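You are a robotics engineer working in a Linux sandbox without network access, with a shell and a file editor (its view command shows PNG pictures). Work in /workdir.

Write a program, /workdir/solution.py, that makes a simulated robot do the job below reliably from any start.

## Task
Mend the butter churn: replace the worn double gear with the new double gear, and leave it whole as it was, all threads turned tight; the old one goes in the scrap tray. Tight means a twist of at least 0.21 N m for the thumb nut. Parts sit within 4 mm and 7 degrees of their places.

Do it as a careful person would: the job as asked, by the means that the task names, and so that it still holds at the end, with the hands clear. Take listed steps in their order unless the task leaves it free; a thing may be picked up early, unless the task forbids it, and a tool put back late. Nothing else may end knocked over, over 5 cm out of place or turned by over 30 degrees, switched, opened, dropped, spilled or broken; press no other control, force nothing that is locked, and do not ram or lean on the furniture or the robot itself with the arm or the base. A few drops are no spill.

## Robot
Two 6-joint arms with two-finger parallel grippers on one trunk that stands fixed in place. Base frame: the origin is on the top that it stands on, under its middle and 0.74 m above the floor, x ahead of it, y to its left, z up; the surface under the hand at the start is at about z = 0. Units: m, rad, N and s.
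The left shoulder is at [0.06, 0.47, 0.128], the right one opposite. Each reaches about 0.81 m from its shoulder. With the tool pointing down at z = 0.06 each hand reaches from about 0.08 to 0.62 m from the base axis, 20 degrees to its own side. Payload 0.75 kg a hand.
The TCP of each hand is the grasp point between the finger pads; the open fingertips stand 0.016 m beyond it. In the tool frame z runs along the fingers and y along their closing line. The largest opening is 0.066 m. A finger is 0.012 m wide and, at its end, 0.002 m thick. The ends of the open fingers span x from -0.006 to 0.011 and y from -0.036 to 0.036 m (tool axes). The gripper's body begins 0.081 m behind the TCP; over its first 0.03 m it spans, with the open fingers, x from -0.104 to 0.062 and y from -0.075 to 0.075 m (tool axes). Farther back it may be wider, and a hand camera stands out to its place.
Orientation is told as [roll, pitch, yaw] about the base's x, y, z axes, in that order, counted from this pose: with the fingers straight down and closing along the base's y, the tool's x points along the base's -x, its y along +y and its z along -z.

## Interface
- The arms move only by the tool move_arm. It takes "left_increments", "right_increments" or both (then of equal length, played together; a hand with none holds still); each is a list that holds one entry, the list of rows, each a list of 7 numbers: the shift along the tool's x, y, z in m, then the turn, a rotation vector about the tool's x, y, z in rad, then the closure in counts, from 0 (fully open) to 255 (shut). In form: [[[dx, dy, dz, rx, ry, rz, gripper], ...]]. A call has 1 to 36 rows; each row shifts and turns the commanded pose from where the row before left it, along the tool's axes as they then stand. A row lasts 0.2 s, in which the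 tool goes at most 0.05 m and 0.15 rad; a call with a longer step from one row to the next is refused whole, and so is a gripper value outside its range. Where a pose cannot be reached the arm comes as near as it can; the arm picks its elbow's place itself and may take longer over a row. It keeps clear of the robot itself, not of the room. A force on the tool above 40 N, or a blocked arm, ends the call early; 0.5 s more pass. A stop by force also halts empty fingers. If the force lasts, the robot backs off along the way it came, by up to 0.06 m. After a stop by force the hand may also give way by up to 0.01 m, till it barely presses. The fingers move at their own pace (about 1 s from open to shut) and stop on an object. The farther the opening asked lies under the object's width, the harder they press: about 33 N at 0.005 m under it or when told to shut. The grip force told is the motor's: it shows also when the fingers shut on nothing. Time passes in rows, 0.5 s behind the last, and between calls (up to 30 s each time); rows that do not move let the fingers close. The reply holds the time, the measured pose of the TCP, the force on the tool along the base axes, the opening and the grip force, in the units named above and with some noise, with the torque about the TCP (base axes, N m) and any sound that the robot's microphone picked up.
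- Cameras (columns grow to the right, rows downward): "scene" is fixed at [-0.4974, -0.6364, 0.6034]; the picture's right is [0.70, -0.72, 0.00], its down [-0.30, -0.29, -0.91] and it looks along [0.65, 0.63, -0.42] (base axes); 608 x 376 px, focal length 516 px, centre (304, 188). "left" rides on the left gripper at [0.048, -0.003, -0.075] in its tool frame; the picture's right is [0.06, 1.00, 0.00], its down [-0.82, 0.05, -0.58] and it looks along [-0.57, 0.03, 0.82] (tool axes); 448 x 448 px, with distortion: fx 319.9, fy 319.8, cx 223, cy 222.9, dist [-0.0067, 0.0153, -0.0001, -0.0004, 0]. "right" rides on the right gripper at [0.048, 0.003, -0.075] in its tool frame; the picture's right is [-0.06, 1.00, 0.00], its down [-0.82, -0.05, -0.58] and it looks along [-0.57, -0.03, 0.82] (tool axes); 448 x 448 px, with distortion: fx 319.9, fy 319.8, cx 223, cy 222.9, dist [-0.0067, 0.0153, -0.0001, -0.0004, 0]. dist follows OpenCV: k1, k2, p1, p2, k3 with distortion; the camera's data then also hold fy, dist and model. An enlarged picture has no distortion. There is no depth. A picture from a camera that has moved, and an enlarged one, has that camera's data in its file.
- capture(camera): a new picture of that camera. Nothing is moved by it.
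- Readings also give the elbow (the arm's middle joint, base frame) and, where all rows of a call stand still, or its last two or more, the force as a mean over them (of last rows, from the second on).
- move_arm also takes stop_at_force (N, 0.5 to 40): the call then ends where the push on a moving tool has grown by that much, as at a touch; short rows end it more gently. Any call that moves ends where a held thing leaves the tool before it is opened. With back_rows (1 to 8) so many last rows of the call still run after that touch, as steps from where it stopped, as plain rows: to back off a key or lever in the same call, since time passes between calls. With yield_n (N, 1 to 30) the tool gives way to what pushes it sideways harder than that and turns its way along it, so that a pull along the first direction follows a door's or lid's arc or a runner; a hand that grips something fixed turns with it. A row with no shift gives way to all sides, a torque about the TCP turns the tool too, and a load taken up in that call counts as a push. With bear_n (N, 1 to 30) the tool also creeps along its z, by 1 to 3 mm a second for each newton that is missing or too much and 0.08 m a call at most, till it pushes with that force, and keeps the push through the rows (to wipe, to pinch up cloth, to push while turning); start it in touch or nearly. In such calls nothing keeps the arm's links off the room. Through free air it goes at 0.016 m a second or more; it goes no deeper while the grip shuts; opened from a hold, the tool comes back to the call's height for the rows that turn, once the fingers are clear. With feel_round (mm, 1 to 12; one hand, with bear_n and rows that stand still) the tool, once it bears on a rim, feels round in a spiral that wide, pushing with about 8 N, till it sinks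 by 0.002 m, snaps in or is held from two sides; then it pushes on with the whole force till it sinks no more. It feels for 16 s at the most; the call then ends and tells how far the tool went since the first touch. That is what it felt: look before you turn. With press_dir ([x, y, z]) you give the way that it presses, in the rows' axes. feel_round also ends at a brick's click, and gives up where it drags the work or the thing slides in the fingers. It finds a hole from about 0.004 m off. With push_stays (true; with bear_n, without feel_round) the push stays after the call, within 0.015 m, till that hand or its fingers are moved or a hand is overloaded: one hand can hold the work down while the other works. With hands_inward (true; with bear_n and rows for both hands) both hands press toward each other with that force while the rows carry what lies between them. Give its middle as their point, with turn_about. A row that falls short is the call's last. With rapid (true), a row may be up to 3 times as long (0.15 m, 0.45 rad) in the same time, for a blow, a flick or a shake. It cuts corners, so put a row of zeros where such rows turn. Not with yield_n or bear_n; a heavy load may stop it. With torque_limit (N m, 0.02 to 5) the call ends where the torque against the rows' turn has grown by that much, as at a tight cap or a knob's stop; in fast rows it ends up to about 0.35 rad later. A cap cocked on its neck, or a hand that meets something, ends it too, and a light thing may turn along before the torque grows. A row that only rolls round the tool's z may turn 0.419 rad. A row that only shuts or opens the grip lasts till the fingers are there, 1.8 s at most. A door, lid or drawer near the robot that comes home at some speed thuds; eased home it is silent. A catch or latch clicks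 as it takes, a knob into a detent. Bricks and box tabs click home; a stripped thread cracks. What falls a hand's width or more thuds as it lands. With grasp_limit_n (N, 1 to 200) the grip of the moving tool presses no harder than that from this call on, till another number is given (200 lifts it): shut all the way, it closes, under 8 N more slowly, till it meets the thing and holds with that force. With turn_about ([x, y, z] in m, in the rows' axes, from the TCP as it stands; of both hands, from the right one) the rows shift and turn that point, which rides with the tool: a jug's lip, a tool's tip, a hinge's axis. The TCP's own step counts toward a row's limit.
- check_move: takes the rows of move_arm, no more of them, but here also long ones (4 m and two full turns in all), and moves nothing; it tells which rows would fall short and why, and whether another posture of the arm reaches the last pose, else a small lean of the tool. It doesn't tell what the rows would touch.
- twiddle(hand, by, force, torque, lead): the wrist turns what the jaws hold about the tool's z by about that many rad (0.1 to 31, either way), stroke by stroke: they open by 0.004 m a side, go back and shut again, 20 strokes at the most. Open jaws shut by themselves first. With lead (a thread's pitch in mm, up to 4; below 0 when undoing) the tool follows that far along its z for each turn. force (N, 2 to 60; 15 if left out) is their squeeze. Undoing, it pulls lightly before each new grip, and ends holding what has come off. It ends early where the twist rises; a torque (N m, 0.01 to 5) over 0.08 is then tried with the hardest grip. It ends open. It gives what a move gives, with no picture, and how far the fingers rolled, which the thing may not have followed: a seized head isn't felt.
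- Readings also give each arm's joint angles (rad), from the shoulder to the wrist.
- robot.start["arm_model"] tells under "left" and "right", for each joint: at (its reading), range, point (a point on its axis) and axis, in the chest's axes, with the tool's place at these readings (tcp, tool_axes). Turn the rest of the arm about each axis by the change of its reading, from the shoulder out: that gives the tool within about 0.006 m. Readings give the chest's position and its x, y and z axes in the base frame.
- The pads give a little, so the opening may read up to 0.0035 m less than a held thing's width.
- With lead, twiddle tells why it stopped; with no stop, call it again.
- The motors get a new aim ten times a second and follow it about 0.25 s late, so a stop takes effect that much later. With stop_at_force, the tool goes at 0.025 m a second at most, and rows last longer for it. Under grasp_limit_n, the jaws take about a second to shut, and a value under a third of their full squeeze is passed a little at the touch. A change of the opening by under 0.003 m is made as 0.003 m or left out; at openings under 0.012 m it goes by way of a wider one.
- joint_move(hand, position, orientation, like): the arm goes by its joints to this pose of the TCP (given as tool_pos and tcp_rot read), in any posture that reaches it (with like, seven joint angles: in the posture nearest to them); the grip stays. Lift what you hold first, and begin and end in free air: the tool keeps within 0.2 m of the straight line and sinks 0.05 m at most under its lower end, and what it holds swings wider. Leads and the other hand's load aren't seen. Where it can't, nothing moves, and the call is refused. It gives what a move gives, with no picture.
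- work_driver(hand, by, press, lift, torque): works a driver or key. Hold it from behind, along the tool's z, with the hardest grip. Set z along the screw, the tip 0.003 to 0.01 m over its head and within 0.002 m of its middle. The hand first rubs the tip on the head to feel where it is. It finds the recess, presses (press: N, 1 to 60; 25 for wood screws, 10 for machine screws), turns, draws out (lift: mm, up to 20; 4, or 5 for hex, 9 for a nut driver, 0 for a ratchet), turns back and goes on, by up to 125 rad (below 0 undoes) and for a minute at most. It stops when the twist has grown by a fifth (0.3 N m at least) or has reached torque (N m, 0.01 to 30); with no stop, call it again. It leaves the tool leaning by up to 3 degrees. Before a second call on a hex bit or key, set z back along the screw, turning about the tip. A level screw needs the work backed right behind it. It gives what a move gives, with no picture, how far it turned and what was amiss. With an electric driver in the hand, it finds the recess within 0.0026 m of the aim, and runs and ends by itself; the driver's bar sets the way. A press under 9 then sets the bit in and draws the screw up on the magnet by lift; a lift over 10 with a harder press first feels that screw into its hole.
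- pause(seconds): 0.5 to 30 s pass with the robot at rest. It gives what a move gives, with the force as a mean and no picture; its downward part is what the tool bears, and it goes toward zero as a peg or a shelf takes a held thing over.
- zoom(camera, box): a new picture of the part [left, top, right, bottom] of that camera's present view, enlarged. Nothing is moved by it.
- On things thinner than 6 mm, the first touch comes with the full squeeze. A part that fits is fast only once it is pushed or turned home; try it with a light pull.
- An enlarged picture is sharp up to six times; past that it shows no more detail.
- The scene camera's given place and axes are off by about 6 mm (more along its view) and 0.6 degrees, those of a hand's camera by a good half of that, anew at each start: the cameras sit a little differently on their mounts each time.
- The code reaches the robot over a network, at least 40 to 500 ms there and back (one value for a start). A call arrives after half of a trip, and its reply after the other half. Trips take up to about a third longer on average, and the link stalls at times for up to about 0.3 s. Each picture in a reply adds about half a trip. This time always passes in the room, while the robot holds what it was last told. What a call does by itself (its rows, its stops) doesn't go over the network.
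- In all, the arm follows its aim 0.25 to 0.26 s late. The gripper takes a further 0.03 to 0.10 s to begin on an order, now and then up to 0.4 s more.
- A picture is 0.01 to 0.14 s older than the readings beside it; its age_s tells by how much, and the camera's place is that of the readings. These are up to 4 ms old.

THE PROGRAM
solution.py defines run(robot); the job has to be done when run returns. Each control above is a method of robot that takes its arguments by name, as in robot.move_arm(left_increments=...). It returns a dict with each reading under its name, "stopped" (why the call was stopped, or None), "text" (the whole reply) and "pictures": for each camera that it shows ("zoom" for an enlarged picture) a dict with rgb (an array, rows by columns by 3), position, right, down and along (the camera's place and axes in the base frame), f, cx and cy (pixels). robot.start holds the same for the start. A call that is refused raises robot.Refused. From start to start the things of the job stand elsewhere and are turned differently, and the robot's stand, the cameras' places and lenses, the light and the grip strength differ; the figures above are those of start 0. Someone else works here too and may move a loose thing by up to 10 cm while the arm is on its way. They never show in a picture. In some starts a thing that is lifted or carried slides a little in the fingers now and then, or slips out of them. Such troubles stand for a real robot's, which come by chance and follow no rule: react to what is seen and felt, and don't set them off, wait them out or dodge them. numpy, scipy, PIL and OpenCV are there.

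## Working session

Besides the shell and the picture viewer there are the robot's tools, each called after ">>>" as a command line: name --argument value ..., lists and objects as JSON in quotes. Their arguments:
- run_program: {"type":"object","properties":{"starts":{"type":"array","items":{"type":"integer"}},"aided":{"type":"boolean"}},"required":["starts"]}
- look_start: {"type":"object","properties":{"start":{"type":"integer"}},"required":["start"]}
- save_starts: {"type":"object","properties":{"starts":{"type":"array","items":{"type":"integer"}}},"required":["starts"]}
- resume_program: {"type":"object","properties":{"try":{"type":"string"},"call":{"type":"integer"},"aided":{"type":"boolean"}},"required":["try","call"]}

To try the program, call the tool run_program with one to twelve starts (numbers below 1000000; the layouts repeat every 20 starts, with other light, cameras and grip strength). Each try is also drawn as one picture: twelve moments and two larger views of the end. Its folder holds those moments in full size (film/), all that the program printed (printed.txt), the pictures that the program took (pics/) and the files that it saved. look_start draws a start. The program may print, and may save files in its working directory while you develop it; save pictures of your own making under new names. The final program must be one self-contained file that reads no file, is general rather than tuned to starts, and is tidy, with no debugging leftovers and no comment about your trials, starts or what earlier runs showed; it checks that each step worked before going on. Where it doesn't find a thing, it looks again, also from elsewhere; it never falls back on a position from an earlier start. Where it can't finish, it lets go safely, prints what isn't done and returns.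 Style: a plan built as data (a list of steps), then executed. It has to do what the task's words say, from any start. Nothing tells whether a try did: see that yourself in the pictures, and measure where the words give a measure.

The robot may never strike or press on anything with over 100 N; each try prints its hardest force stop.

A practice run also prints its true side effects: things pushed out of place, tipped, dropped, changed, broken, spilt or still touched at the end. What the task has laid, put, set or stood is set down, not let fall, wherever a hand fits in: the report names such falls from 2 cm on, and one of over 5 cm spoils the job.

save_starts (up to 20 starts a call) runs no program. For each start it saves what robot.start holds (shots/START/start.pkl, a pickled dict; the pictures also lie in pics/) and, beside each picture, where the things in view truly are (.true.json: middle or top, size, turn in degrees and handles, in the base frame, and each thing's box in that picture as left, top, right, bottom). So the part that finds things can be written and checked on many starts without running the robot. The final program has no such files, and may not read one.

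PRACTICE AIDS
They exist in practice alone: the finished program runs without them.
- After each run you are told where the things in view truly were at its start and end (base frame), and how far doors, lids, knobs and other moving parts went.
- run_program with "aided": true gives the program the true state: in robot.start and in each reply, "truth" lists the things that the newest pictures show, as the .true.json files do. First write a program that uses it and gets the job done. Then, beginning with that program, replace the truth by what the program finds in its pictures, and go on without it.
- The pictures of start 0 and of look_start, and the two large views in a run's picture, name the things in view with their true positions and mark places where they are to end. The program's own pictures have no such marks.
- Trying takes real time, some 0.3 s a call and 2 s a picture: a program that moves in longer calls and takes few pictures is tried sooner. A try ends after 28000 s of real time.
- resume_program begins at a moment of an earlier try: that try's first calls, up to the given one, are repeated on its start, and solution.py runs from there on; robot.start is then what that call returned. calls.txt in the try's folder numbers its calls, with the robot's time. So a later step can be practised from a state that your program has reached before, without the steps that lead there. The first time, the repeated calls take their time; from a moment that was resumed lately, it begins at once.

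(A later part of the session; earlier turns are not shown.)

```bash
cd /workdir && cat src/h_job.py
```

```text
# ---------------------------------------------------------------- handling the parts

TRIES = 4
TRAY_FLOOR = 4 * MM
SPARE = ('cap', 'crank', 'collar', 'first nut', 'second nut', 'new gear')   # may be cleared away, in this order
PITCH, THREAD = 1.25 * MM, 7 * MM   # of the nuts, and how far they rise till they are off
TWISTS = (.3, .3, .27, .24)         # N m, asked for in turn in case the fingers slip
ROLL = 2.85                         # how far the wrist is rolled either way


class Job(Planner):
    """The steps of the job, and the handling that they are made of."""

    # -- taking

    def reach_for(self, part, goals=(), hands=()):
        """Puts the open fingers of a hand round the part, and returns that hand."""
        on = part.on
        for _ in range(TRIES):
            if part.on is not on:
                raise Failed(f'the {part.name} is not where it was')
            hand, grip = self.choose_grip(part, goals, hands)
            part.grip, hover, planned = grip, part.hover(grip), part.T @ grip.T
            hand.set_opening(grip.opening)
            self.blocked.append((hand, planned))
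            self.travel(hand, hand.posture(backed(planned, hover)))
            if self.check(hand, part) and apart(part.T @ grip.T, planned) < .025:
                tool = part.T @ grip.T
                hand.go(backed(tool, hover - 8 * MM), step=.01)
                if hand.go(tool, step=.005, stop_at_force=10):
                    hand.settle(tool, 1 * MM)
                    self.blocked.pop()
                    return hand
                hand.go(backed(tool, hover), step=.01)
        raise Failed(f'the fingers do not get round the {part.name}')

    def lift(self, hand, part, height):
        """Shuts the fingers on a part and draws it out by that much."""
        on, start = part.on, hand.T
        hand.grip(0, grasp_limit_n=200)
        if abs(hand.opening - part.grip.width) < 2.5 * MM:
            part.put(part.T, hand)
            part.place[1, 3] -= apply(part.place @ part.grip.T, PADS)[1]
            hand.hold = hand.opening
            if hand.go(backed(hand.T, height), step=.005, stop_at_force=15):
                return
            hand.go(start, step=.005, stop_at_force=5, touching=True)
        self.let_go(hand, part, on)
        raise Failed(f'the {part.name} does not come away')

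    def take(self, part, goals=(), hands=()):
        """Lifts a part off the table or the churn, and returns the hand that has it."""
        if part.on not in self.hands:
            hand = self.reach_for(part, goals, hands)
            clear = 15 * MM if part.grip.proper else part.hover(part.grip)
            self.lift(hand, part, part.free if part.on is self.churn else clear)
        return part.on

    def fetch(self, part, target, goals):
        """Gets a part into a hand that reaches a goal on the target, by way of the table if need be.

        The goals are poses in the target's frame. Returns the hand and its goal.
        """
        for _ in range(2 * TRIES):
            places = [target.T @ goal for goal in goals]
            hand, grip = self.choose_grip(part, places)
            place = self.choose_goal(hand, part, grip, places)
            if place is None:
                self.make_room(hand, part, grip, self.other(hand))
                self.park(self.take(part, hands=[hand]), part, self.other(hand))
            elif part.on is not hand:
                self.take(part, places)
            else:
                return hand, inv(target.T) @ place
        raise Failed(f'no hand can bring the {part.name} to its place')

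    # -- putting down

    def bring(self, hand, part, goal, height):
        """Carries a part to that height over a goal, or as near as the arm gets."""
        q = hand.posture(goal @ inv(part.place))
        way_up = [] if q is None else hand.ascent(q, hand.forward(q)[2, 3] + height)
        self.travel(hand, way_up[-1] if way_up else None)

    def glance(self, hand, part, target):
        """Looks at the part in the hand and at its target, and tells whether that is in its place."""
        view = hand.look()
        self.see(view, part)
        there = self.see(view, target)
        if there and target is self.churn and part.follows:
            self.see(view, self.things[part.follows])
        return there

    def offer(self, part, target, goals, height):
        """Brings a part, well held, to that height over one of its goals. Returns the hand and that goal."""
        for _ in range(TRIES):
            hand, goal = self.fetch(part, target, goals)
            self.bring(hand, part, target.T @ goal, height)
            if not self.glance(hand, part, target):
                self.find(target)
            elif part.grip_of(hand).fit_for_use:
                return hand, goal
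        raise Failed(f'the {part.name} is not brought to the {target.name}')

    def touch_down(self, hand, part, goal):
        """Lowers the part till it stands, and tells whether that was at the height of the goal."""
        if hand.go(raised(goal, 15 * MM) @ inv(part.place), step=.008):
            for _ in range(2):
                hand.go(raised(goal, -12 * MM) @ inv(part.place), step=.002, stop_at_force=4, touching=True)
                if -9 * MM < part.T[2, 3] - goal[2, 3] < 5 * MM:
                    return True
        hand.go(raised(goal, .04) @ inv(part.place), step=.01)
        return False

    def let_go(self, hand, part, on):
        """Opens the fingers, draws back from the part and makes sure where it has stayed."""
        grip = part.grip_of(hand)
        part.put(part.T, on)
        hand.grip(grip.opening)
        hand.go(backed(hand.T, part.hover(grip)), step=.01)
        if part.upright:
            self.check(hand, part)
        else:
            self.find(part)

    def make_room(self, hand, part, grip, taker=None):
        """A free place for the part; where there is none, the other hand first clears parts over to its side."""
        other = self.other(hand)
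        goal = self.free_place(hand, part, grip, taker)
        for spare in [self.things[name] for name in SPARE]:
            if (goal is None and spare.on is None and spare is not part and part.on is not hand
                    and length((spare.middle - hand.shoulder)[:2]) < .58 and self.gets_at(other, spare, spare.T)):
                self.park(self.take(spare, hands=[other]), spare)
                goal = self.free_place(hand, part, grip, taker)
        if goal is None:
            raise Failed(f'there is no room on the table for the {part.name}')
        return goal

    def park(self, hand, part, taker=None):
        goal = self.make_room(hand, part, part.grip_of(hand), taker)
        self.bring(hand, part, goal, .04)
        self.see(hand.look(), part)
        if not self.touch_down(hand, part, goal):
            self.room.bare &= length(self.room.cells - goal[:3, 3]) > .03
            raise Failed(f'the {part.name} found no level place on the table')
        self.let_go(hand, part, None)

    # -- fitting

    def seat_of(self, part):
        """The pose in the churn in which a part belongs, turned to mesh with the one that it follows."""
        lead = self.things.get(part.follows)
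        return part.seat @ yawed(part.ratio * wrapped(yaw_of(lead.place), lead.period) if lead else 0)

    def insert(self, part, short=0.):
        """Slides a part down onto its pin, shaft or studs, to within short of its seat, and keeps hold of it."""
        seat = self.seat_of(part)
        turns = np.arange(0, 2 * np.pi, part.period or 30 * DEG) if part.period < np.pi else [0]
        hand, goal = self.offer(part, self.churn, [seat @ yawed(turn) for turn in turns], part.free + 5 * MM)
        turn = inv(seat) @ goal

        def tool(height):
            return self.churn.T @ raised(self.seat_of(part), height) @ turn @ inv(part.place)

        def still_high():
            return (inv(self.churn.T @ part.seat) @ part.T)[2, 3]

        hand.go(tool(part.free), step=.005)
        for _ in range(TRIES):
            hand.go(tool(part.snug + 3.5 * MM), step=.005, stop_at_force=10)
            self.glance(hand, part, self.churn)
            hand.settle(tool(part.snug + 3 * MM), .5 * MM)
            hand.go(tool(part.snug + 1.5 * MM), step=.003)
            for wiggle in range(4):
                hand.go(tool(short - 6 * MM), step=.003, stop_at_force=5, touching=True)
                if still_high() < short + 2.5 * MM:
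                    return hand
                if wiggle < 3:
                    hand.wiggle((1.5 + wiggle) * MM, part.play)
            hand.go(raised(hand.T, part.free - still_high()), step=.005)
        raise Failed(f'the {part.name} does not go on')

    def check_seated(self, part):
        off = inv(part.seat) @ part.place
        if part.on is not self.churn or length(off[:3, 3]) > 2.5 * MM or tilt_of(off) > 5 * DEG:
            raise Failed(f'the {part.name} is not in its seat')

    def in_tray(self, part):
        return part.on not in self.hands and self.tray.distances(part.middle - 10 * MM * UP)[0] < 0

    # -- threads

    @staticmethod
    def lift_of(nut):
        return nut.place[2, 3] - nut.seat[2, 3]

    def roll_range(self, hand):
        """How far the wrist can roll either way without coming near the trunk."""
        envelope = self.envelope(hand, self.group(self.churn))
        least = min(10 * MM, envelope.of_tool(hand.T) - 2 * MM)
        ends = []
        for way in (-1, 1):
            roll = hand.q[5]
            while way * roll < ROLL and envelope.of_tool(hand.forward(np.r_[hand.q[:5], roll + way * .15])) > least:
                roll = np.clip(roll + way * .15, -ROLL, ROLL)
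            ends.append(roll)
        if ends[1] - ends[0] < .6:
            raise Failed(f'the {hand.side} hand has no room to turn')
        return ends

    def leave(self, hand, nut, trouble):
        """Breaks off the work on a nut. Fingers that have shut on nothing stay shut till they are clear."""
        if hand.opening > nut.grip.width / 2:
            hand.grip(nut.grip.opening)
        hand.go(backed(hand.T, nut.hover(nut.grip)), step=.01)
        raise Failed(f'the {nut.name} {trouble}')

    def regrip(self, hand, nut, roll, squeeze):
        """Opens, rolls the wrist to that angle, looks at the nut and takes it again."""
        hand.grip(nut.grip.opening)
        hand.send(hand.roll(roll - hand.q[5]))
        view = hand.look()
        if not (self.see(view, self.churn) and self.see(view, nut)):
            self.leave(hand, nut, 'is not to be seen on its stud')
        grip = nut.grips[0].T
        hand.settle(nut.T @ yawed(yaw_of(hand.T @ inv(nut.T @ grip))) @ grip, .8 * MM)
        hand.grip(0, grasp_limit_n=squeeze)
        if abs(hand.opening - nut.grip.width) > 3 * MM:
            self.leave(hand, nut, 'is not between the fingers')

    def turn(self, hand, nut, roll, **how):
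        """Turns the nut by rolling the wrist to that angle; returns the turn and whether nothing stopped it."""
        start, height = hand.q[5], self.lift_of(nut)

        def rise(angle):
            return np.clip(height - angle * PITCH / (2 * np.pi), 0, THREAD) - height

        done = hand.send(hand.roll(roll - start, rise(roll - start)), **how)
        nut.place = raised(nut.place, rise(hand.q[5] - start))
        if hand.opening < nut.grip.width / 2:
            self.leave(hand, nut, 'slipped out of the fingers')
        return hand.q[5] - start, done

    # -- the steps

    def reserve_room(self, name):
        part = self.things[name]
        hand, grip = self.choose_grip(part)
        self.reserved[part] = self.make_room(hand, part, grip)

    def lay_aside(self, name):
        part = self.things[name]
        for _ in range(2 * TRIES):
            if part.on is None and self.handy(part):
                self.reserved.pop(part, None)
                return
            self.reserve_room(name)
            self.park(self.take(part), part)
        raise Failed(f'the {name} does not stand free')

    def unscrew(self, name):
        nut = self.things[name]
        if nut.on is self.churn:
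            self.reserve_room(name)
            hand = self.reach_for(nut)
            low, high = self.roll_range(hand)
            left = ((THREAD - self.lift_of(nut)) / PITCH + .6) * 2 * np.pi
            while left > 0:
                self.regrip(hand, nut, high, 200)
                turned, ran_free = self.turn(hand, nut, low)
                left += turned
                if not ran_free and turned > -.5:
                    self.leave(hand, nut, 'does not turn')
            self.lift(hand, nut, nut.free - THREAD)
        self.lay_aside(name)

    def scrap(self, name):
        part = self.things[name]
        if not self.in_tray(part):
            goals = [pose(TRAY_FLOOR * UP) @ yawed(k * np.pi / 4) for k in range(8)]
            hand, goal = self.offer(part, self.tray, goals, .07)
            if self.touch_down(hand, part, levelled(self.tray.T) @ goal):
                self.let_go(hand, part, self.tray)
        if not self.in_tray(part):
            raise Failed(f'the {name} is not in the tray')

    def fit(self, name):
        part = self.things[name]
        self.let_go(self.insert(part), part, self.churn)
        self.check_seated(part)

    def screw_on(self, name):
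        nut = self.things[name]
        if nut.on is self.churn:
            hand = self.reach_for(nut)
        else:
            hand = self.insert(nut, short=THREAD)
            nut.put(nut.T, self.churn)
            hand.grip(nut.grip.opening)
        low, high = self.roll_range(hand)
        left = (THREAD / PITCH + 4) * 2 * np.pi
        while left > 0:
            self.regrip(hand, nut, low, 12)
            turned, ran_free = self.turn(hand, nut, high, torque_limit=.1)
            left -= max(turned, 1)
            if not ran_free:
                self.regrip(hand, nut, (low + high) / 2, 200)
                if any(hand.twist(torque, PITCH) for torque in TWISTS):
                    break
        self.let_go(hand, nut, self.churn)
        self.check_seated(nut)
        if left <= 0:
            raise Failed(f'the {name} does not get tight')

    # -- when something has gone wrong

    def carried(self):
        return [part for part in self.things.values() if part.on in self.hands]

    def write_off_drops(self):
        for part in self.carried():
            hand = part.on
            if not hand.hold:
                part.put(part.T, None)
                part.missing = True
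                hand.grip(MAX_OPENING)

    def take_stock(self):
        """Sets down what the hands carry, and finds whatever has gone astray."""
        self.write_off_drops()
        for part in self.carried():
            self.park(part.on, part)
        for thing in self.things.values():
            if thing.missing:
                self.find(thing)

    def withdraw(self):
        """Lowers what is still carried onto whatever is under it, lets go and takes the hands away."""
        self.write_off_drops()
        for part in self.carried():
            hand = part.on
            self.busy = hand
            hand.go(raised(hand.T, -part.middle[2]), step=.005, stop_at_force=5, touching=True)
            part.put(part.T, None)
            hand.grip(part.grip.opening)
        self.rest()
```

```bash
cd /workdir && cat src/g_choices.py src/i_plan.py
```

```text
# ---------------------------------------------------------------- choosing hands, grips and places

EDGE_ZONE = .2       # where there is room, parts are kept this far from the table's edge, most of all those that roll
RIGHTING = 45 * DEG  # from this tilt a part that is let go comes to stand


class Planner(Scene):
    """Chooses how to take a part and where to leave it. Nothing is moved by this."""

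    def __init__(self, robot):
        super().__init__(robot)
        self.reserved, self.blocked = {}, []

    def judge(self, hand, part, places):
        """A function that gives, for a grip on the part, the best of these places: its merit, clearance and pose.

        The merit is the arm's clearance, less a little for stretch and roll, and more where the way was blocked before.
        """
        seated = self.over_seat(part, places[0])
        obstacles = self.room.obstacles(self.items([part, *(self.group(self.churn) if seated else ())]))
        stroke = .9 if seated and part.shape is NUT else 0

        def rate(grip, T):
            tool, envelope = T @ grip.T, Envelope(hand, obstacles, grip.opening)
            if not seated and envelope.of_tool(tool) < 0:
                return -np.inf, -np.inf, T
            q, above = map(hand.posture, (tool, backed(tool, max(part.hover(grip), seated * (part.free + 5 * MM)))))
            if q is None or above is None or abs(q[5]) > 2.7 - stroke:
                return -np.inf, -np.inf, T
            postures = [q + [0, 0, 0, 0, 0, roll] for roll in {-stroke, 0, stroke}]
            postures += [] if seated else [above, *hand.ascent(above, TALLEST)]
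            clearance = min(map(envelope.of_arm, postures))
            setbacks = sum(other is hand and apart(tool, goal) < .03 for other, goal in self.blocked)
            strain = .03 * length(tool[:2, 3] - hand.shoulder[:2]) + .001 * abs(q[5])
            return clearance - strain - .02 * setbacks, clearance, T

        return lambda grip: max((rate(grip, T) for T in places), key=lambda rating: rating[0])

    def gets_at(self, hand, part, place, grips=(), room=6 * MM):
        judge = self.judge(hand, part, [place])
        return any(judge(grip)[1] > room for grip in grips or part.grips)

    def handy(self, part):
        """Tells whether a part is seated, or stands on the table where it can be taken in a proper grip."""
        return part.on is self.churn or (part.upright and part.T[2, 3] < 12 * MM
                                         and any(self.gets_at(hand, part, part.T, room=2 * MM) for hand in self.hands))

    def choose_grip(self, part, goals=(), hands=()):
        """The hand and grip that suit the part's place best and, if any does, one of the goals too."""
        if part.on in self.hands:
            return part.on, part.grip_of(part.on)
        options = list(self.proper_options(part, goals, hands or self.hands) if self.handy(part)
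                       else self.makeshift_options(part, hands or self.hands))
        if not options:
            raise Failed(f'the {part.name} is out of reach')
        return max(options, key=lambda option: option[0])[1:]

    def proper_options(self, part, goals, hands):
        for hand in hands:
            here, there = self.judge(hand, part, [part.T]), self.judge(hand, part, goals or [part.T])
            for grip in part.grips:
                merit, clearance, _ = here(grip)
                if merit > -np.inf:
                    yield merit + max(there(grip)[0], -1) - 2 * (clearance < 2 * MM), hand, grip

    def makeshift_options(self, part, hands):
        """Merit, hand and pinch for a part that isn't handy, which is then to be set down as upright as can be."""
        best, judges = -np.inf, [(hand, self.judge(hand, part, [part.T])) for hand in hands]
        for (misfit, grip), (hand, judge) in product(part.ranked_pinches(part.T), judges):
            if best > ROOMY - .04 * misfit:
                return
            merit, clearance, _ = judge(grip)
            if clearance > 0:
                merit -= .04 * misfit + .003 * (np.pi - tilt_of(part.T @ grip.T)) + (clearance < 4 * MM)
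                best = max(best, merit)
                yield merit, hand, grip

    def choose_goal(self, hand, part, grip, goals):
        merit, _, goal = self.judge(hand, part, goals)(grip)
        return goal if grip.fit_for_use and merit > -np.inf else None

    def free_place(self, hand, part, grip, taker=None):
        """A pose on the bare table at which this hand can leave the part and the taker can get at it, or None.

        A part that hangs askew is left as upright as can be, and so that it can be taken on from there.
        """
        ways = part.ways_down(grip)
        if grip.fit_for_use:
            return self.place_for(hand, part, grip, min(ways, key=part.misfit), taker)
        other, plain = self.other(hand), ways[0]
        best = next(T for T in ways if part.misfit(T) < min(map(part.misfit, ways)) + .1)
        wishes = [*product([best] if best is plain else [best, plain], (hand, other), [.3]), (plain, other, np.inf)]
        goals = (self.place_for(hand, part, grip, *wish) for wish in [*wishes, (plain, None)])
        return next((goal for goal in goals if goal is not None), None)

    def place_for(self, hand, part, grip, lying, taker, leeway=0.):
        """A free place for a part that lies so, where the taker has a grip that is within leeway of the best."""
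        items = self.items(but=[part]) + [(other.shape, T) for other, T in self.reserved.items() if other is not part]
        free, cells, obstacles = self.room.free(items), self.room.cells, self.room.obstacles(items)
        envelope = Envelope(hand, obstacles, grip.opening, [(part.shape, inv(grip.T))])
        spans = np.array([length(cells - one.shoulder * [1, 1, 0]) for one in {hand, taker or hand}])
        brink = np.maximum(0, EDGE_ZONE - self.room.inland) * (2 if part.period < np.pi else .5)
        cost = spans.max(0) + .5 * length(cells - self.churn.T[:3, 3]) + brink
        turns = np.array([0, 1, -1, 2, -2, 3, -3, 4, -4, 5, -5, 6]) * 30 * DEG
        left, grips = levelled(lying), part.grips
        if tilt_of(lying) > RIGHTING:
            left, ranked = lying, part.ranked_pinches(lying)
            grips = [pinch for misfit, pinch in ranked if misfit <= ranked[0][0] + leeway]

        def fitting(spot, margin, room):
            for turn in turns + bearing(spot - hand.shoulder):
                place = pose(spot) @ yawed(turn)
                if (self.room.at(free, apply(place @ lying, part.shape.dots)).min() > margin
                        and envelope.of_tool(place @ lying @ grip.T) > room
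                        and (not taker or any(envelope.of_body(place @ left @ next_grip.T) > 6 * MM
                                              for next_grip in grips))):
                    yield place

        def workable(place, room):
            tool = place @ lying @ grip.T
            q, back, up = map(hand.posture, (tool, backed(tool, part.hover(grip)), raised(tool, .08)))
            return (q is not None and back is not None and up is not None and abs(q[5]) < 2.6
                    and all(envelope.of_arm(above) > room for above in [back, *hand.ascent(q, HIGH)])
                    and (not taker or self.gets_at(taker, part, place @ left, grips)))

        for margin in (22 * MM, 12 * MM) if grip.fit_for_use else (45 * MM, 22 * MM, 12 * MM):
            room = min(.7 * margin, .8 * ROOMY)
            usable = (free > margin + 10 * MM) & (spans.min(0) > .195) & (spans.max(0) < .56)
            usable[1::2] &= grip.fit_for_use
            usable[:, 1::2] &= grip.fit_for_use
            for spot in cells[usable][np.argsort(cost[usable])]:
                for place in islice(fitting(spot, margin, room), 2 if grip.fit_for_use else 6):
                    if workable(place, room):
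                        return place @ lying
        return None

# ---------------------------------------------------------------- the plan

PLAN = [
    ('look_round',),
    ('reserve_room', 'bridge'),
    ('lay_aside', 'cap'),
    ('lay_aside', 'crank'),
    ('lay_aside', 'collar'),
    ('unscrew', 'first nut'),
    ('unscrew', 'second nut'),
    ('lay_aside', 'bridge'),
    ('lay_aside', 'crank gear'),
    ('scrap', 'worn gear'),
    ('fit', 'new gear'),
    ('fit', 'crank gear'),
    ('fit', 'bridge'),
    ('screw_on', 'second nut'),
    ('screw_on', 'first nut'),
    ('fit', 'collar'),
    ('fit', 'crank'),
    ('fit', 'cap'),
    ('rest',),
]
ATTEMPTS = 8


def carry_out(job, action, *names):
    """Does one step, beginning it anew where something goes wrong. Tells whether it is done."""
    for _ in range(ATTEMPTS):
        try:
            job.take_stock()
            getattr(job, action)(*names)
            return True
        except Failed as trouble:
            print(f'{" ".join([action, *names])}: {trouble}')
            if isinstance(trouble, Lost):
                break
    return False


def run(robot):
    job = Job(robot)
    for k, step in enumerate(PLAN):
        if not carry_out(job, *step):
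            print('Not done:', '; '.join(' '.join(step) for step in PLAN[k:]))
            for last_resort in (job.take_stock, job.withdraw):
                with suppress(Failed):
                    last_resort()
            return
```

```bash
cd /workdir && cat dev/sim.py && cat dev/mk.sh && ls runs | tail -60
```

```text
"""offline dry run of the plan after look_round, with ideal arms and blind trust"""
exec(open('/workdir/dev/v.py').read().split("if __name__")[0])
VERB=os.environ.get('V')
def dry(d):
    job,L=loadrun(d); DEV['job']=job
    restore(job,pickle.load(open(sorted(glob.glob(d+'/state_*'))[1],'rb')),True)
    out=[]; worst=[1,'']; cnt=[0,0]
    def follow(self,path,step=.035,touching=False,**how):
        cnt[0]+=1
        if step>.02 or how.get('stop_at_force')==20:
            env=job.envelope(self); c=min(env.of_arm(q) for q in path[:-3] or path)
            c0=min(env.of_arm(self.q),env.of_arm(path[-1]))
            if c<min(c0-.004,.012): out.append('[route %.0f<%.0f at %s]'%(c*1e3,c0*1e3,(self.forward(min(path,key=env.of_arm))[:3,3]*1e3).round()))
        self.q=path[-1].copy()
        if touching: self.q=self.solve(raised(self.T,.012 if how['stop_at_force']==4 else .006),self.q)
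        self.aim=self.q.copy(); return not touching
    def send(self,rows,**how):
        cnt[0]+=1
        if any(r[5] for r in rows): self.q=self.aim.copy()
        self.opening=MAX_OPENING*(1-self.closure/255)
        if self.closure==255: self.opening=min((p for p in job.things.values() if isinstance(p,Part)),key=lambda p:length((p.T@p.grip.T)[:3,3]-self.T[:3,3])).grip.width
        return 'torque_limit' not in how
    Hand.follow,Hand.send=follow,send
    def look(self): cnt[1]+=1; return 1
    Hand.look=look
    Scene.see=lambda self,view,thing: True
    def tighten(self,*a):
        for n in job.things.values():
            if 'nut' in n.name and n.on is job.churn: n.place=n.seat.copy()
        return True
    Hand.twist=tighten
    def close_on(self,hand,part,h):
        env=self.envelope(hand,[part,*(self.group(self.churn) if part.on is self.churn else ())])
        out.append('%s%.0f%s'%(hand.side[0].upper(),env.of_arm(hand.q)*1e3,'' if part.grip.proper else '*')); _close(self,hand,part,h)
    Job.lift=close_on
    def roll_range(self,hand):
        r=_rr(self,hand); out.append('roll %.1f'%(r[1]-r[0])); return r
    Job.roll_range=roll_range
    ims=[]; line=[]
    for step in PLAN[1:]:
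        t=time.time(); out.clear()
        try: getattr(job,step[0])(*step[1:])
        except Failed as e: out.append('FAIL '+str(e)); line.append(' '.join([step[-1]]+out)); break
        line.append(' '.join([step[-1]]+out)+(' (%.0fs)'%(time.time()-t) if time.time()-t>4 else ''))
        if step[0]=='scrap': ims.append(mapim(job.room,job.items()))
    print(d,cnt,' | '.join(line),flush=True)
    return ims[0] if ims else mapim(job.room,job.items())
_close,_rr=Job.lift,Job.roll_range
if __name__=='__main__':
    from multiprocessing import Pool
    ims=Pool(2).map(dry,sys.argv[1:])
    save([i[40:460,100:720] for i in ims],4,465,'/workdir/pics/b.png')
#!/bin/sh
cd /workdir && cat src/[a-z]_*.py dev/dev.py $(for p in "$@"; do echo dev/$p.py; done) > solution.py && python3 -c "import solution; solution.run"
020_start40
020_start41
020_start42
020_start43
020_start44
020_start46
020_start47
020_start49
020_start50
020_start51
021_start41
021_start43
022_start43
023_start43
024_start60
024_start65
024_start68
024_start71
025_start71
025_start72
025_start73
025_start85
026_start88
026_start94
027_start88
028_start88
029_start90
029_start92
030_start90
031_start90
032_start93
032_start96
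033_start102
033_start103
033_start106
033_start97
033_start98
033_start99
034_start107
034_start108
035_start108
036_start108
037_start115
037_start116
038_start114
038_start118
039_start120
039_start124
039_start125
039_start137
040_start121
040_start122
040_start123
040_start130
040_start131
040_start137
041_start126
041_start127
041_start128
041_start129
```

```bash
cd /workdir && cat src/f_senses.py
```

```text
# ---------------------------------------------------------------- knowing where things are

SEEN, KNOWN = .55, .67   # the share of its edges that has to show of a thing in its place, and of one that is sought
SLACK = dict(loose=np.r_[4 * MM, 4 * MM, 2 * MM, .7 * DEG, .7 * DEG, 3 * DEG],
             seated=np.r_[1 * MM, 1 * MM, 1 * MM, .7 * DEG, .7 * DEG, 3 * DEG],
             lying=np.r_[6 * MM, 6 * MM, 6 * MM, 2 * DEG, 2 * DEG, 6 * DEG], leaning=(10 * MM, 15 * DEG),
             held=(2 * MM, 1.5 * DEG), churn=(4 * MM, 1 * DEG), wide=(6 * MM, 4 * DEG), unknown=(15 * MM, 5 * DEG))
SURVEY = [(.16, 10), (.2, 45), (.32, 50), (.32, 80), (.16, 75), (.18, 115)]   # distance and bearing from the shoulder
SIGHTINGS = [(.26, 0, 0), (.24, 70, 0), (.24, -70, .03), (.24, 0, .12)]   # distance, turn and lean for calibrating
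LEDGES = dict(bridge=36 * MM, plate=142 * MM, churn=22 * MM)   # the level faces on which a part can come to lie
RING = 14 * MM * np.array([spin(k * np.pi / 4 * UP)[0] for k in range(8)])   # round a point that is looked at
SWEEPS = 14
HIGH = .36


class Scene:
    """Keeps track of the things, finds them in pictures and moves the hands about between them."""

    def __init__(self, robot):
        self.hands = [Hand(robot, side) for side in ('left', 'right')]
        self.things = things_of_the_job()
        self.churn, self.tray = self.things['churn'], self.things['scrap tray']
        self.room = Room(self.hands)
        self.busy = None

    def group(self, thing):
        return [other for other in self.things.values() if other.on is thing] + [thing]

    def items(self, but=()):
        """Shape and pose of all things whose place is known."""
        unknown = [member for thing in self.things.values() if thing.place is None for member in self.group(thing)]
        return [thing.item for thing in self.things.values() if thing not in [*but, *unknown]]

    def over_seat(self, part, T):
        """Tells whether a part in that pose is on its pin, its shaft or its studs."""
        off = inv(self.churn.T @ part.seat) @ T
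        return length(off[:2, 3]) < 5 * MM and -6 * MM < off[2, 3] < part.free and tilt_of(off) < 10 * DEG

    # -- getting about

    def envelope(self, hand, but=()):
        load = self.group(hand)[:-1]
        return Envelope(hand, self.room.obstacles(self.items([*but, *load])), hand.opening,
                        [(part.shape, part.place) for part in load])

    def high_posture(self, hand, distance, angle):
        return hand.hanging(distance, -np.sign(hand.shoulder[1]) * angle * DEG, HIGH)

    def travel(self, hand, q):
        """Brings a hand to a posture by the lowest way that is clear, with the other hand out of the way."""
        if q is None:
            raise Failed(f'the {hand.side} hand does not reach')
        if self.busy not in (None, hand):
            self.rest()
        self.busy, envelope = hand, self.envelope(hand)
        heights, routes = [*np.arange(max(hand.T[2, 3], hand.forward(q)[2, 3]), HIGH, .025), HIGH], []
        for height, (up, across, down) in ((z, route) for z in heights for route in hand.routes(q, z)):
            routes.append((min(map(envelope.of_arm, across)) - .01 * height, up + across + down))
            if routes[-1][0] > .75 * ROOMY:
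                break
        clearance, path = max(routes, key=lambda pair: pair[0])
        if clearance < -8 * MM:
            raise Failed(f'the {hand.side} hand has no clear way')
        if not hand.follow(path, **(dict(step=.01, stop_at_force=20) if clearance < 0 else {})):
            raise Failed(f'the {hand.side} hand was stopped on its way')

    def rest(self):
        if self.busy:
            self.travel(self.busy, self.high_posture(self.busy, .2, 0))
        self.busy = None

    def look_at(self, hand, point, distance, turn=0., lean=0., past=()):
        """A picture of a point, taken past the given items, or None where the hand gets no such picture."""
        envelope = self.envelope(hand)
        for q in hand.vantages(point, distance, turn, lean):
            eye = apply(hand.forward(q), hand.mount[:3, 3])
            if envelope.of_arm(q) > 15 * MM and hidden(eye, point + RING, past).mean() < .4:
                self.travel(hand, q)
                return hand.look()
        return None

    def other(self, hand):
        return self.hands[hand is self.hands[0]]

    def nearest(self, point):
        return sorted(self.hands, key=lambda hand: length(hand.shoulder - point))

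    def survey(self, hands):
        """Pictures of the whole table, taken as they are asked for."""
        for hand, place in product(hands, SURVEY):
            self.travel(hand, self.high_posture(hand, *place))
            yield hand.look()

    # -- seeing

    def parted(self, view, thing):
        """A thing with all that is on it, as a rigid group, and all else that may hide it."""
        group = self.group(thing)
        return ([(member.shape, pose() if member is thing else member.place) for member in group],
                self.items(but=group) + view.fingers)

    def see(self, view, thing):
        """Tells whether a thing is about where it is thought to be, and if so notes just where."""
        rigid, others = self.parted(view, thing)
        kind = ('churn' if thing is self.churn else 'loose' if thing.on is None
                else 'held' if thing.on in self.hands else 'seated')
        guess = righted(thing.T, rigid[0][0].middle) if thing.upright and kind != 'held' else thing.T
        found = match(view, rigid, guess, others, SLACK[kind], (3, 2, 1, .7))
        if found.score < .75:
            turns = np.arange(4) * thing.period / 4 if 0 < thing.period < 1 else [0]
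            guesses = [guess @ yawed(turn) for turn in turns]
            if kind == 'held':
                pads, line = apply(thing.on.T, PADS), thing.on.T[:3, 1]
                guesses += [nudged(guess, np.r_[0, 0, 0, line * swing * DEG], pads) for swing in range(-28, 29, 8)]
            again = search(view, rigid, guesses, others, 30, SLACK['wide'])
            found = again if again.score > found.score + .1 else found
        there = found.score > SEEN and found.count > (150 if thing is self.churn else 20)
        if there:
            thing.put(found.T, thing.on)
        return there

    def recognise_churn(self, view, spot, yaws):
        """The best fit of the churn near a spot on the table, turned by about one of these yaws or the other way."""
        rigid, others = self.parted(view, self.churn)
        plain = [item for item in rigid if item[0] in (PLATE, BRIDGE, NUT, CRANK)]
        guesses = [pose(spot + z * UP) @ yawed(yaw) for yaw in yaws for z in (-.012, .012)]
        rough = search(view, plain, guesses, others, 40, SLACK['unknown'], tries=4).T
        fits = [match(view, rigid, rough @ yawed(yaw), others, (4 * MM, 2 * DEG), (3, 2, 1, .7)) for yaw in (0, np.pi)]
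        return max(fits, key=lambda fit: fit.score)

    def recognise(self, view, thing, spot):
        """The fits of a thing that lies near a spot, in whatever way, that are to be believed."""
        if thing is self.churn:
            fits = [self.recognise_churn(view, spot, np.arange(0, np.pi, 10 * DEG))]
            return [fit for fit in fits if fit.score > KNOWN]
        (rigid, others), rough = self.parted(view, thing), view.halved()
        fits = [search(view, rigid, [pose(spot + z * UP) @ T for T in poses for z in (-.004, .004)],
                       others, 22, SLACK['lying'], 6, rough) for poses in thing.ways_to_lie()]
        fits = [fit for fit in fits if abs(apply(fit.T, thing.shape.corners)[:, 2].min() - spot[2]) < 12 * MM]
        if isinstance(thing, Part) and all(fit.score < .8 for fit in fits):
            guesses = [pose(spot) @ T for T in thing.ways_to_lean()]
            fits.append(search(view, rigid, guesses, others, 22, SLACK['leaning'], 20, rough))
        return [fit for fit in fits if fit.score > KNOWN and self.plausible(view, thing, fit)]

    def plausible(self, view, thing, fit):
        """Tells whether a fit rests on a good part of the thing's edges, and keeps it out of other things."""
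        if isinstance(thing, Part) and self.over_seat(thing, fit.T):
            return fit.count > 35
        cores = apply(fit.T, thing.shape.middles)
        inside = [shape.distances(apply(inv(T), cores)) < -3 * MM
                  for shape, T in self.items(but=self.group(thing)) + self.room.body if not shape.hollow]
        whole = len(view.edges([(thing.shape, fit.T)])[0])
        return fit.count > max(25, .4 * whole) and np.any([cores[:, 2] < -8 * MM, *inside], axis=0).mean() < .3

    def supported(self, thing, T):
        """Tells whether a thing could stay in that pose, by itself or leaning on something."""
        obstacles = self.room.obstacles(self.items(but=self.group(thing)))
        return (any(abs(tilt_of(T) - tilt_of(poses[0])) < 10 * DEG for poses in thing.ways_to_lie())
                or obstacles.query(apply(T, thing.shape.dots))[0].min() < 15 * MM)

    def agreement(self, views, thing, T):
        """How well pictures from several sides bear out a pose; below zero they don't."""
        total = 0
        for view in views:
            rigid, others = self.parted(view, thing)
            fit = search(view, rigid, [T], others, 12, SLACK['lying'], tries=1)
            total += fit.evidence if fit.score > SEEN and fit.count > 20 else -np.inf
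        return total if self.supported(thing, T) else total / 2

    # -- searching

    def mark_of(self, thing):
        """The shape by which a thing is picked out from afar."""
        return PLATE if thing is self.churn else thing.shape

    def floors(self, thing):
        """The ledges and the table, on which a thing may lie, each as its height and a test for points on it."""
        for name, z in LEDGES.items() if isinstance(thing, Part) and thing.place is not None else ():
            ledge = self.things[name]
            if ledge is not thing and ledge.upright:
                yield (ledge.T[2, 3] + z,
                       lambda P: ledge.shape.distances(apply(inv(ledge.T), P) * [1, 1, 0] + (z - MM) * UP) < 0)
        yield 0., lambda P: self.room.at(ndimage.binary_erosion(self.room.open), P)

    def telltales(self, view, thing):
        """For each pixel that may show the thing, the height of the floor behind it; for the others, -1."""
        tint = self.mark_of(thing).tint
        if not isinstance(thing, Part):
            return ndimage.binary_opening(view.tints[tint], iterations=2) - 1.
        known, heights = self.items(but=[thing]) + self.room.body + view.fingers, np.full(view.sharp.shape, -1.)
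        edged = view.sharp & ~view.cover([item for item in known if item[0].hollow], 10)
        if tint:
            edged &= ndimage.binary_dilation(view.tints[tint], iterations=2)
        for z, on_floor in self.floors(thing):
            P = view.at_height(view.grid, z)
            bare = on_floor(P)
            bare[bare] = ~hidden(view.eye, P[bare] + 4 * MM * UP, known)
            bare = np.kron(bare.reshape(view.grid.shape[:2]), np.ones((2, 2)))
            heights[edged & (ndimage.distance_transform_edt(bare) > 5)] = z
        return heights

    def spots(self, views, thing):
        """Places where pictures show what may be the thing, each with its picture, the likeliest first."""
        shape, found = self.mark_of(thing), []
        area, rise = ConvexHull(shape.corners[:, :2]).volume, shape.middle[2]
        for view in views:
            for pixel, size, fullness, z in blobs(self.telltales(view, thing)):
                spot, right, down = view.at_height(pixel + [[0, 0], [1, 0], [0, 1]], z + rise) - rise * UP
                share = size * length(np.cross(right - spot, down - spot)) / area
                if .15 < share < 6 and length(self.nearest(spot)[0].shoulder - spot) < .65:
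                    doubt = abs(np.log(share)) - 2 * np.log(min(fullness, 4)) + 3 * length(spot - view.eye)
                    found.append((doubt, spot, view))
        return [entry[1:] for entry in sorted(found, key=lambda entry: entry[0])]

    def picture_of(self, thing, point, distance, turn=0.):
        """A picture of a point where a thing is sought, by the nearest hand that gets a clear view, or None."""
        for hand in self.nearest(point):
            if not hand.hold:
                hand.set_opening(MAX_OPENING)
            view = self.look_at(hand, point, distance, turn, past=self.items(but=self.group(thing)))
            if view:
                if thing is not self.churn:
                    self.see(view, self.churn)
                return view
        return None

    def sweep(self, thing):
        """Pictures of ever less likely places, beginning round where a thing last was."""
        known, cells = self.items(but=self.group(thing)), self.room.cells
        points = [cells[::2, ::2][self.room.free(known)[::2, ::2] > 0] if not z else
                  (cells + z * UP)[on_floor(cells.reshape(-1, 3) + z * UP).reshape(cells.shape[:2])][::3]
                  for z, on_floor in self.floors(thing)]
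        P = np.vstack(points) + 8 * MM * UP
        chance = (length((P - thing.middle)[:, :2]) + .06) ** -2.5
        neighbours = length(P[:, None, :2] - P[:, :2]) < .07
        for k in range(SWEEPS):
            target = P[(chance * (neighbours @ chance)).argmax()]
            chance[length(P - target) < .03] *= .2
            view = self.picture_of(thing, target, .28, k % 3 * 120 * DEG)
            if view:
                chance[view.unhidden(P, known + view.fingers) & (length(P - view.eye) < .42)] *= .08
                yield view

    def leads(self, thing, views):
        """Spots where a thing may be: as the pictures show, where it last was, round there, and anywhere."""
        yield from (spot for spot, _ in self.spots(views, thing)[:4])
        loose, pictures = isinstance(thing, Part), self.survey(self.hands)
        if thing.place is not None:
            last = thing.middle * [1, 1, 0]
            if loose and length((apply(self.churn.T, thing.seat[:3, 3]) - last)[:2]) < .06:
                yield apply(self.churn.T, thing.seat[:3, 3]) + 4 * MM * UP
            yield last + UP * next((z for z, on_floor in self.floors(thing) if on_floor(last[None])), 0.)
            pictures = chain(self.sweep(thing), pictures)
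        for view in pictures:
            yield from (spot for spot, _ in self.spots([view], thing)[:3])
        if loose:
            for turn in np.arange(8) * np.pi / 4:
                yield apply(self.churn.T, np.array([82 * np.cos(turn), 58 * np.sin(turn), 22]) * MM)
            yield from (apply(self.tray.T, [x, 0, 0]) for x in (-.02, .02))

    def look_closely(self, thing, spot, turn):
        """Tells whether a thing is at a spot, as seen from two sides, and if so notes how it lies."""
        shape, views, fits = self.mark_of(thing), [], []
        distance = .115 + .7 * length(np.ptp(shape.corners[:, :2], axis=0))
        for side in (turn, turn + 80 * DEG):
            view = self.picture_of(thing, spot + shape.middle[2] * UP, distance, side)
            if view:
                views.append(view)
                closer = [other for other, _ in self.spots([view], thing) if 8 * MM < length(other - spot) < .05]
                fits += [fit for there in [spot, *closer[:1]] for fit in self.recognise(view, thing, there)]
            if not fits:
                return False
            spot = np.r_[apply(max(fits, key=lambda fit: fit.evidence).T, shape.middle)[:2], spot[2]]
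        support, T = max(((self.agreement(views, thing, fit.T), fit.T) for fit in fits), key=lambda pair: pair[0])
        if support > 0:
            thing.put(T, self.churn if isinstance(thing, Part) and self.over_seat(thing, T) else None)
        return support > 0

    def find(self, thing, views=()):
        """Follows all leads, each twice at most, till the thing is found."""
        thing.missing, tried = True, []
        for spot in self.leads(thing, views):
            visits = sum(length(spot - other) < .02 for other in tried)
            tried.append(spot)
            if visits < 2 and self.look_closely(thing, spot, -visits * 80 * DEG):
                thing.missing = False
                return
        raise Lost(f'the {thing.name} is not to be found')

    def check(self, hand, part):
        """Looks at a part and at what it is on, and tells whether both are in place. What isn't is searched for."""
        view = hand.look()
        for thing in filter(None, (part.on, part)):
            if not self.see(view, thing):
                self.find(thing)
                return False
        return True

    # -- first look

    def look_round(self):
        """Finds the things, maps the table and learns how the arms and cameras differ from their readings."""
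        views = list(self.survey(self.hands))
        for hand in self.hands:
            own = [view for view in views if view.hand is hand]
            hand.find_balance(own)
            hand.find_mount(own)
        views = [view.hand.place(view) for view in views]
        self.find_churn(views)
        self.room.chart(views, self.items())
        views = [view.hand.place(view) for view in views + self.calibrate()]
        self.room.chart(views, self.items())
        self.find(self.tray, views)
        self.room.chart(views, self.items())
        self.find(self.things['new gear'], views)
        self.room.chart(views, self.items())

    def find_churn(self, views):
        """Finds the churn without going near it, for the readings are still rough."""
        again = (entry for view in self.survey(self.hands) for entry in self.spots([view], self.churn))
        for spot, view in chain(self.spots(views, self.churn), again):
            for found in self.recognise(view, self.churn, spot):
                return self.churn.put(levelled(found.T), None)
        raise Failed('the churn is not to be found')

    def calibrate(self):
        """Lets each hand look at the churn from several sides, and returns the pictures."""
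        calibration, views = Calibration(self.hands, PLATE.middle), []
        for hand in self.nearest(self.churn.T[:3, 3]):
            count = 0
            for distance, turn, lean in SIGHTINGS * 2:
                view = self.look_at(hand, apply(self.churn.T, .16 * UP), distance, turn * DEG, lean)
                if view is None:
                    continue
                views.append(view)
                here, yaws = self.churn.T[:3, 3] * [1, 1, 0], yaw_of(self.churn.T) + np.array([-6, 0, 6]) * DEG
                spots = [here] + [spot for spot, _ in self.spots([view], self.churn) if length(spot - here) < .12]
                fits = (self.recognise_churn(view, spot, yaws) for spot in spots)
                found = next((fit for fit in fits if fit.score > KNOWN), None)
                if found:
                    self.churn.put(levelled(calibration.add(view, found)), None)
                    count += 1
                if count == len(SIGHTINGS):
                    break
            if count < 2:
                raise Failed(f'the {hand.side} camera does not make out the churn')
        return views
```

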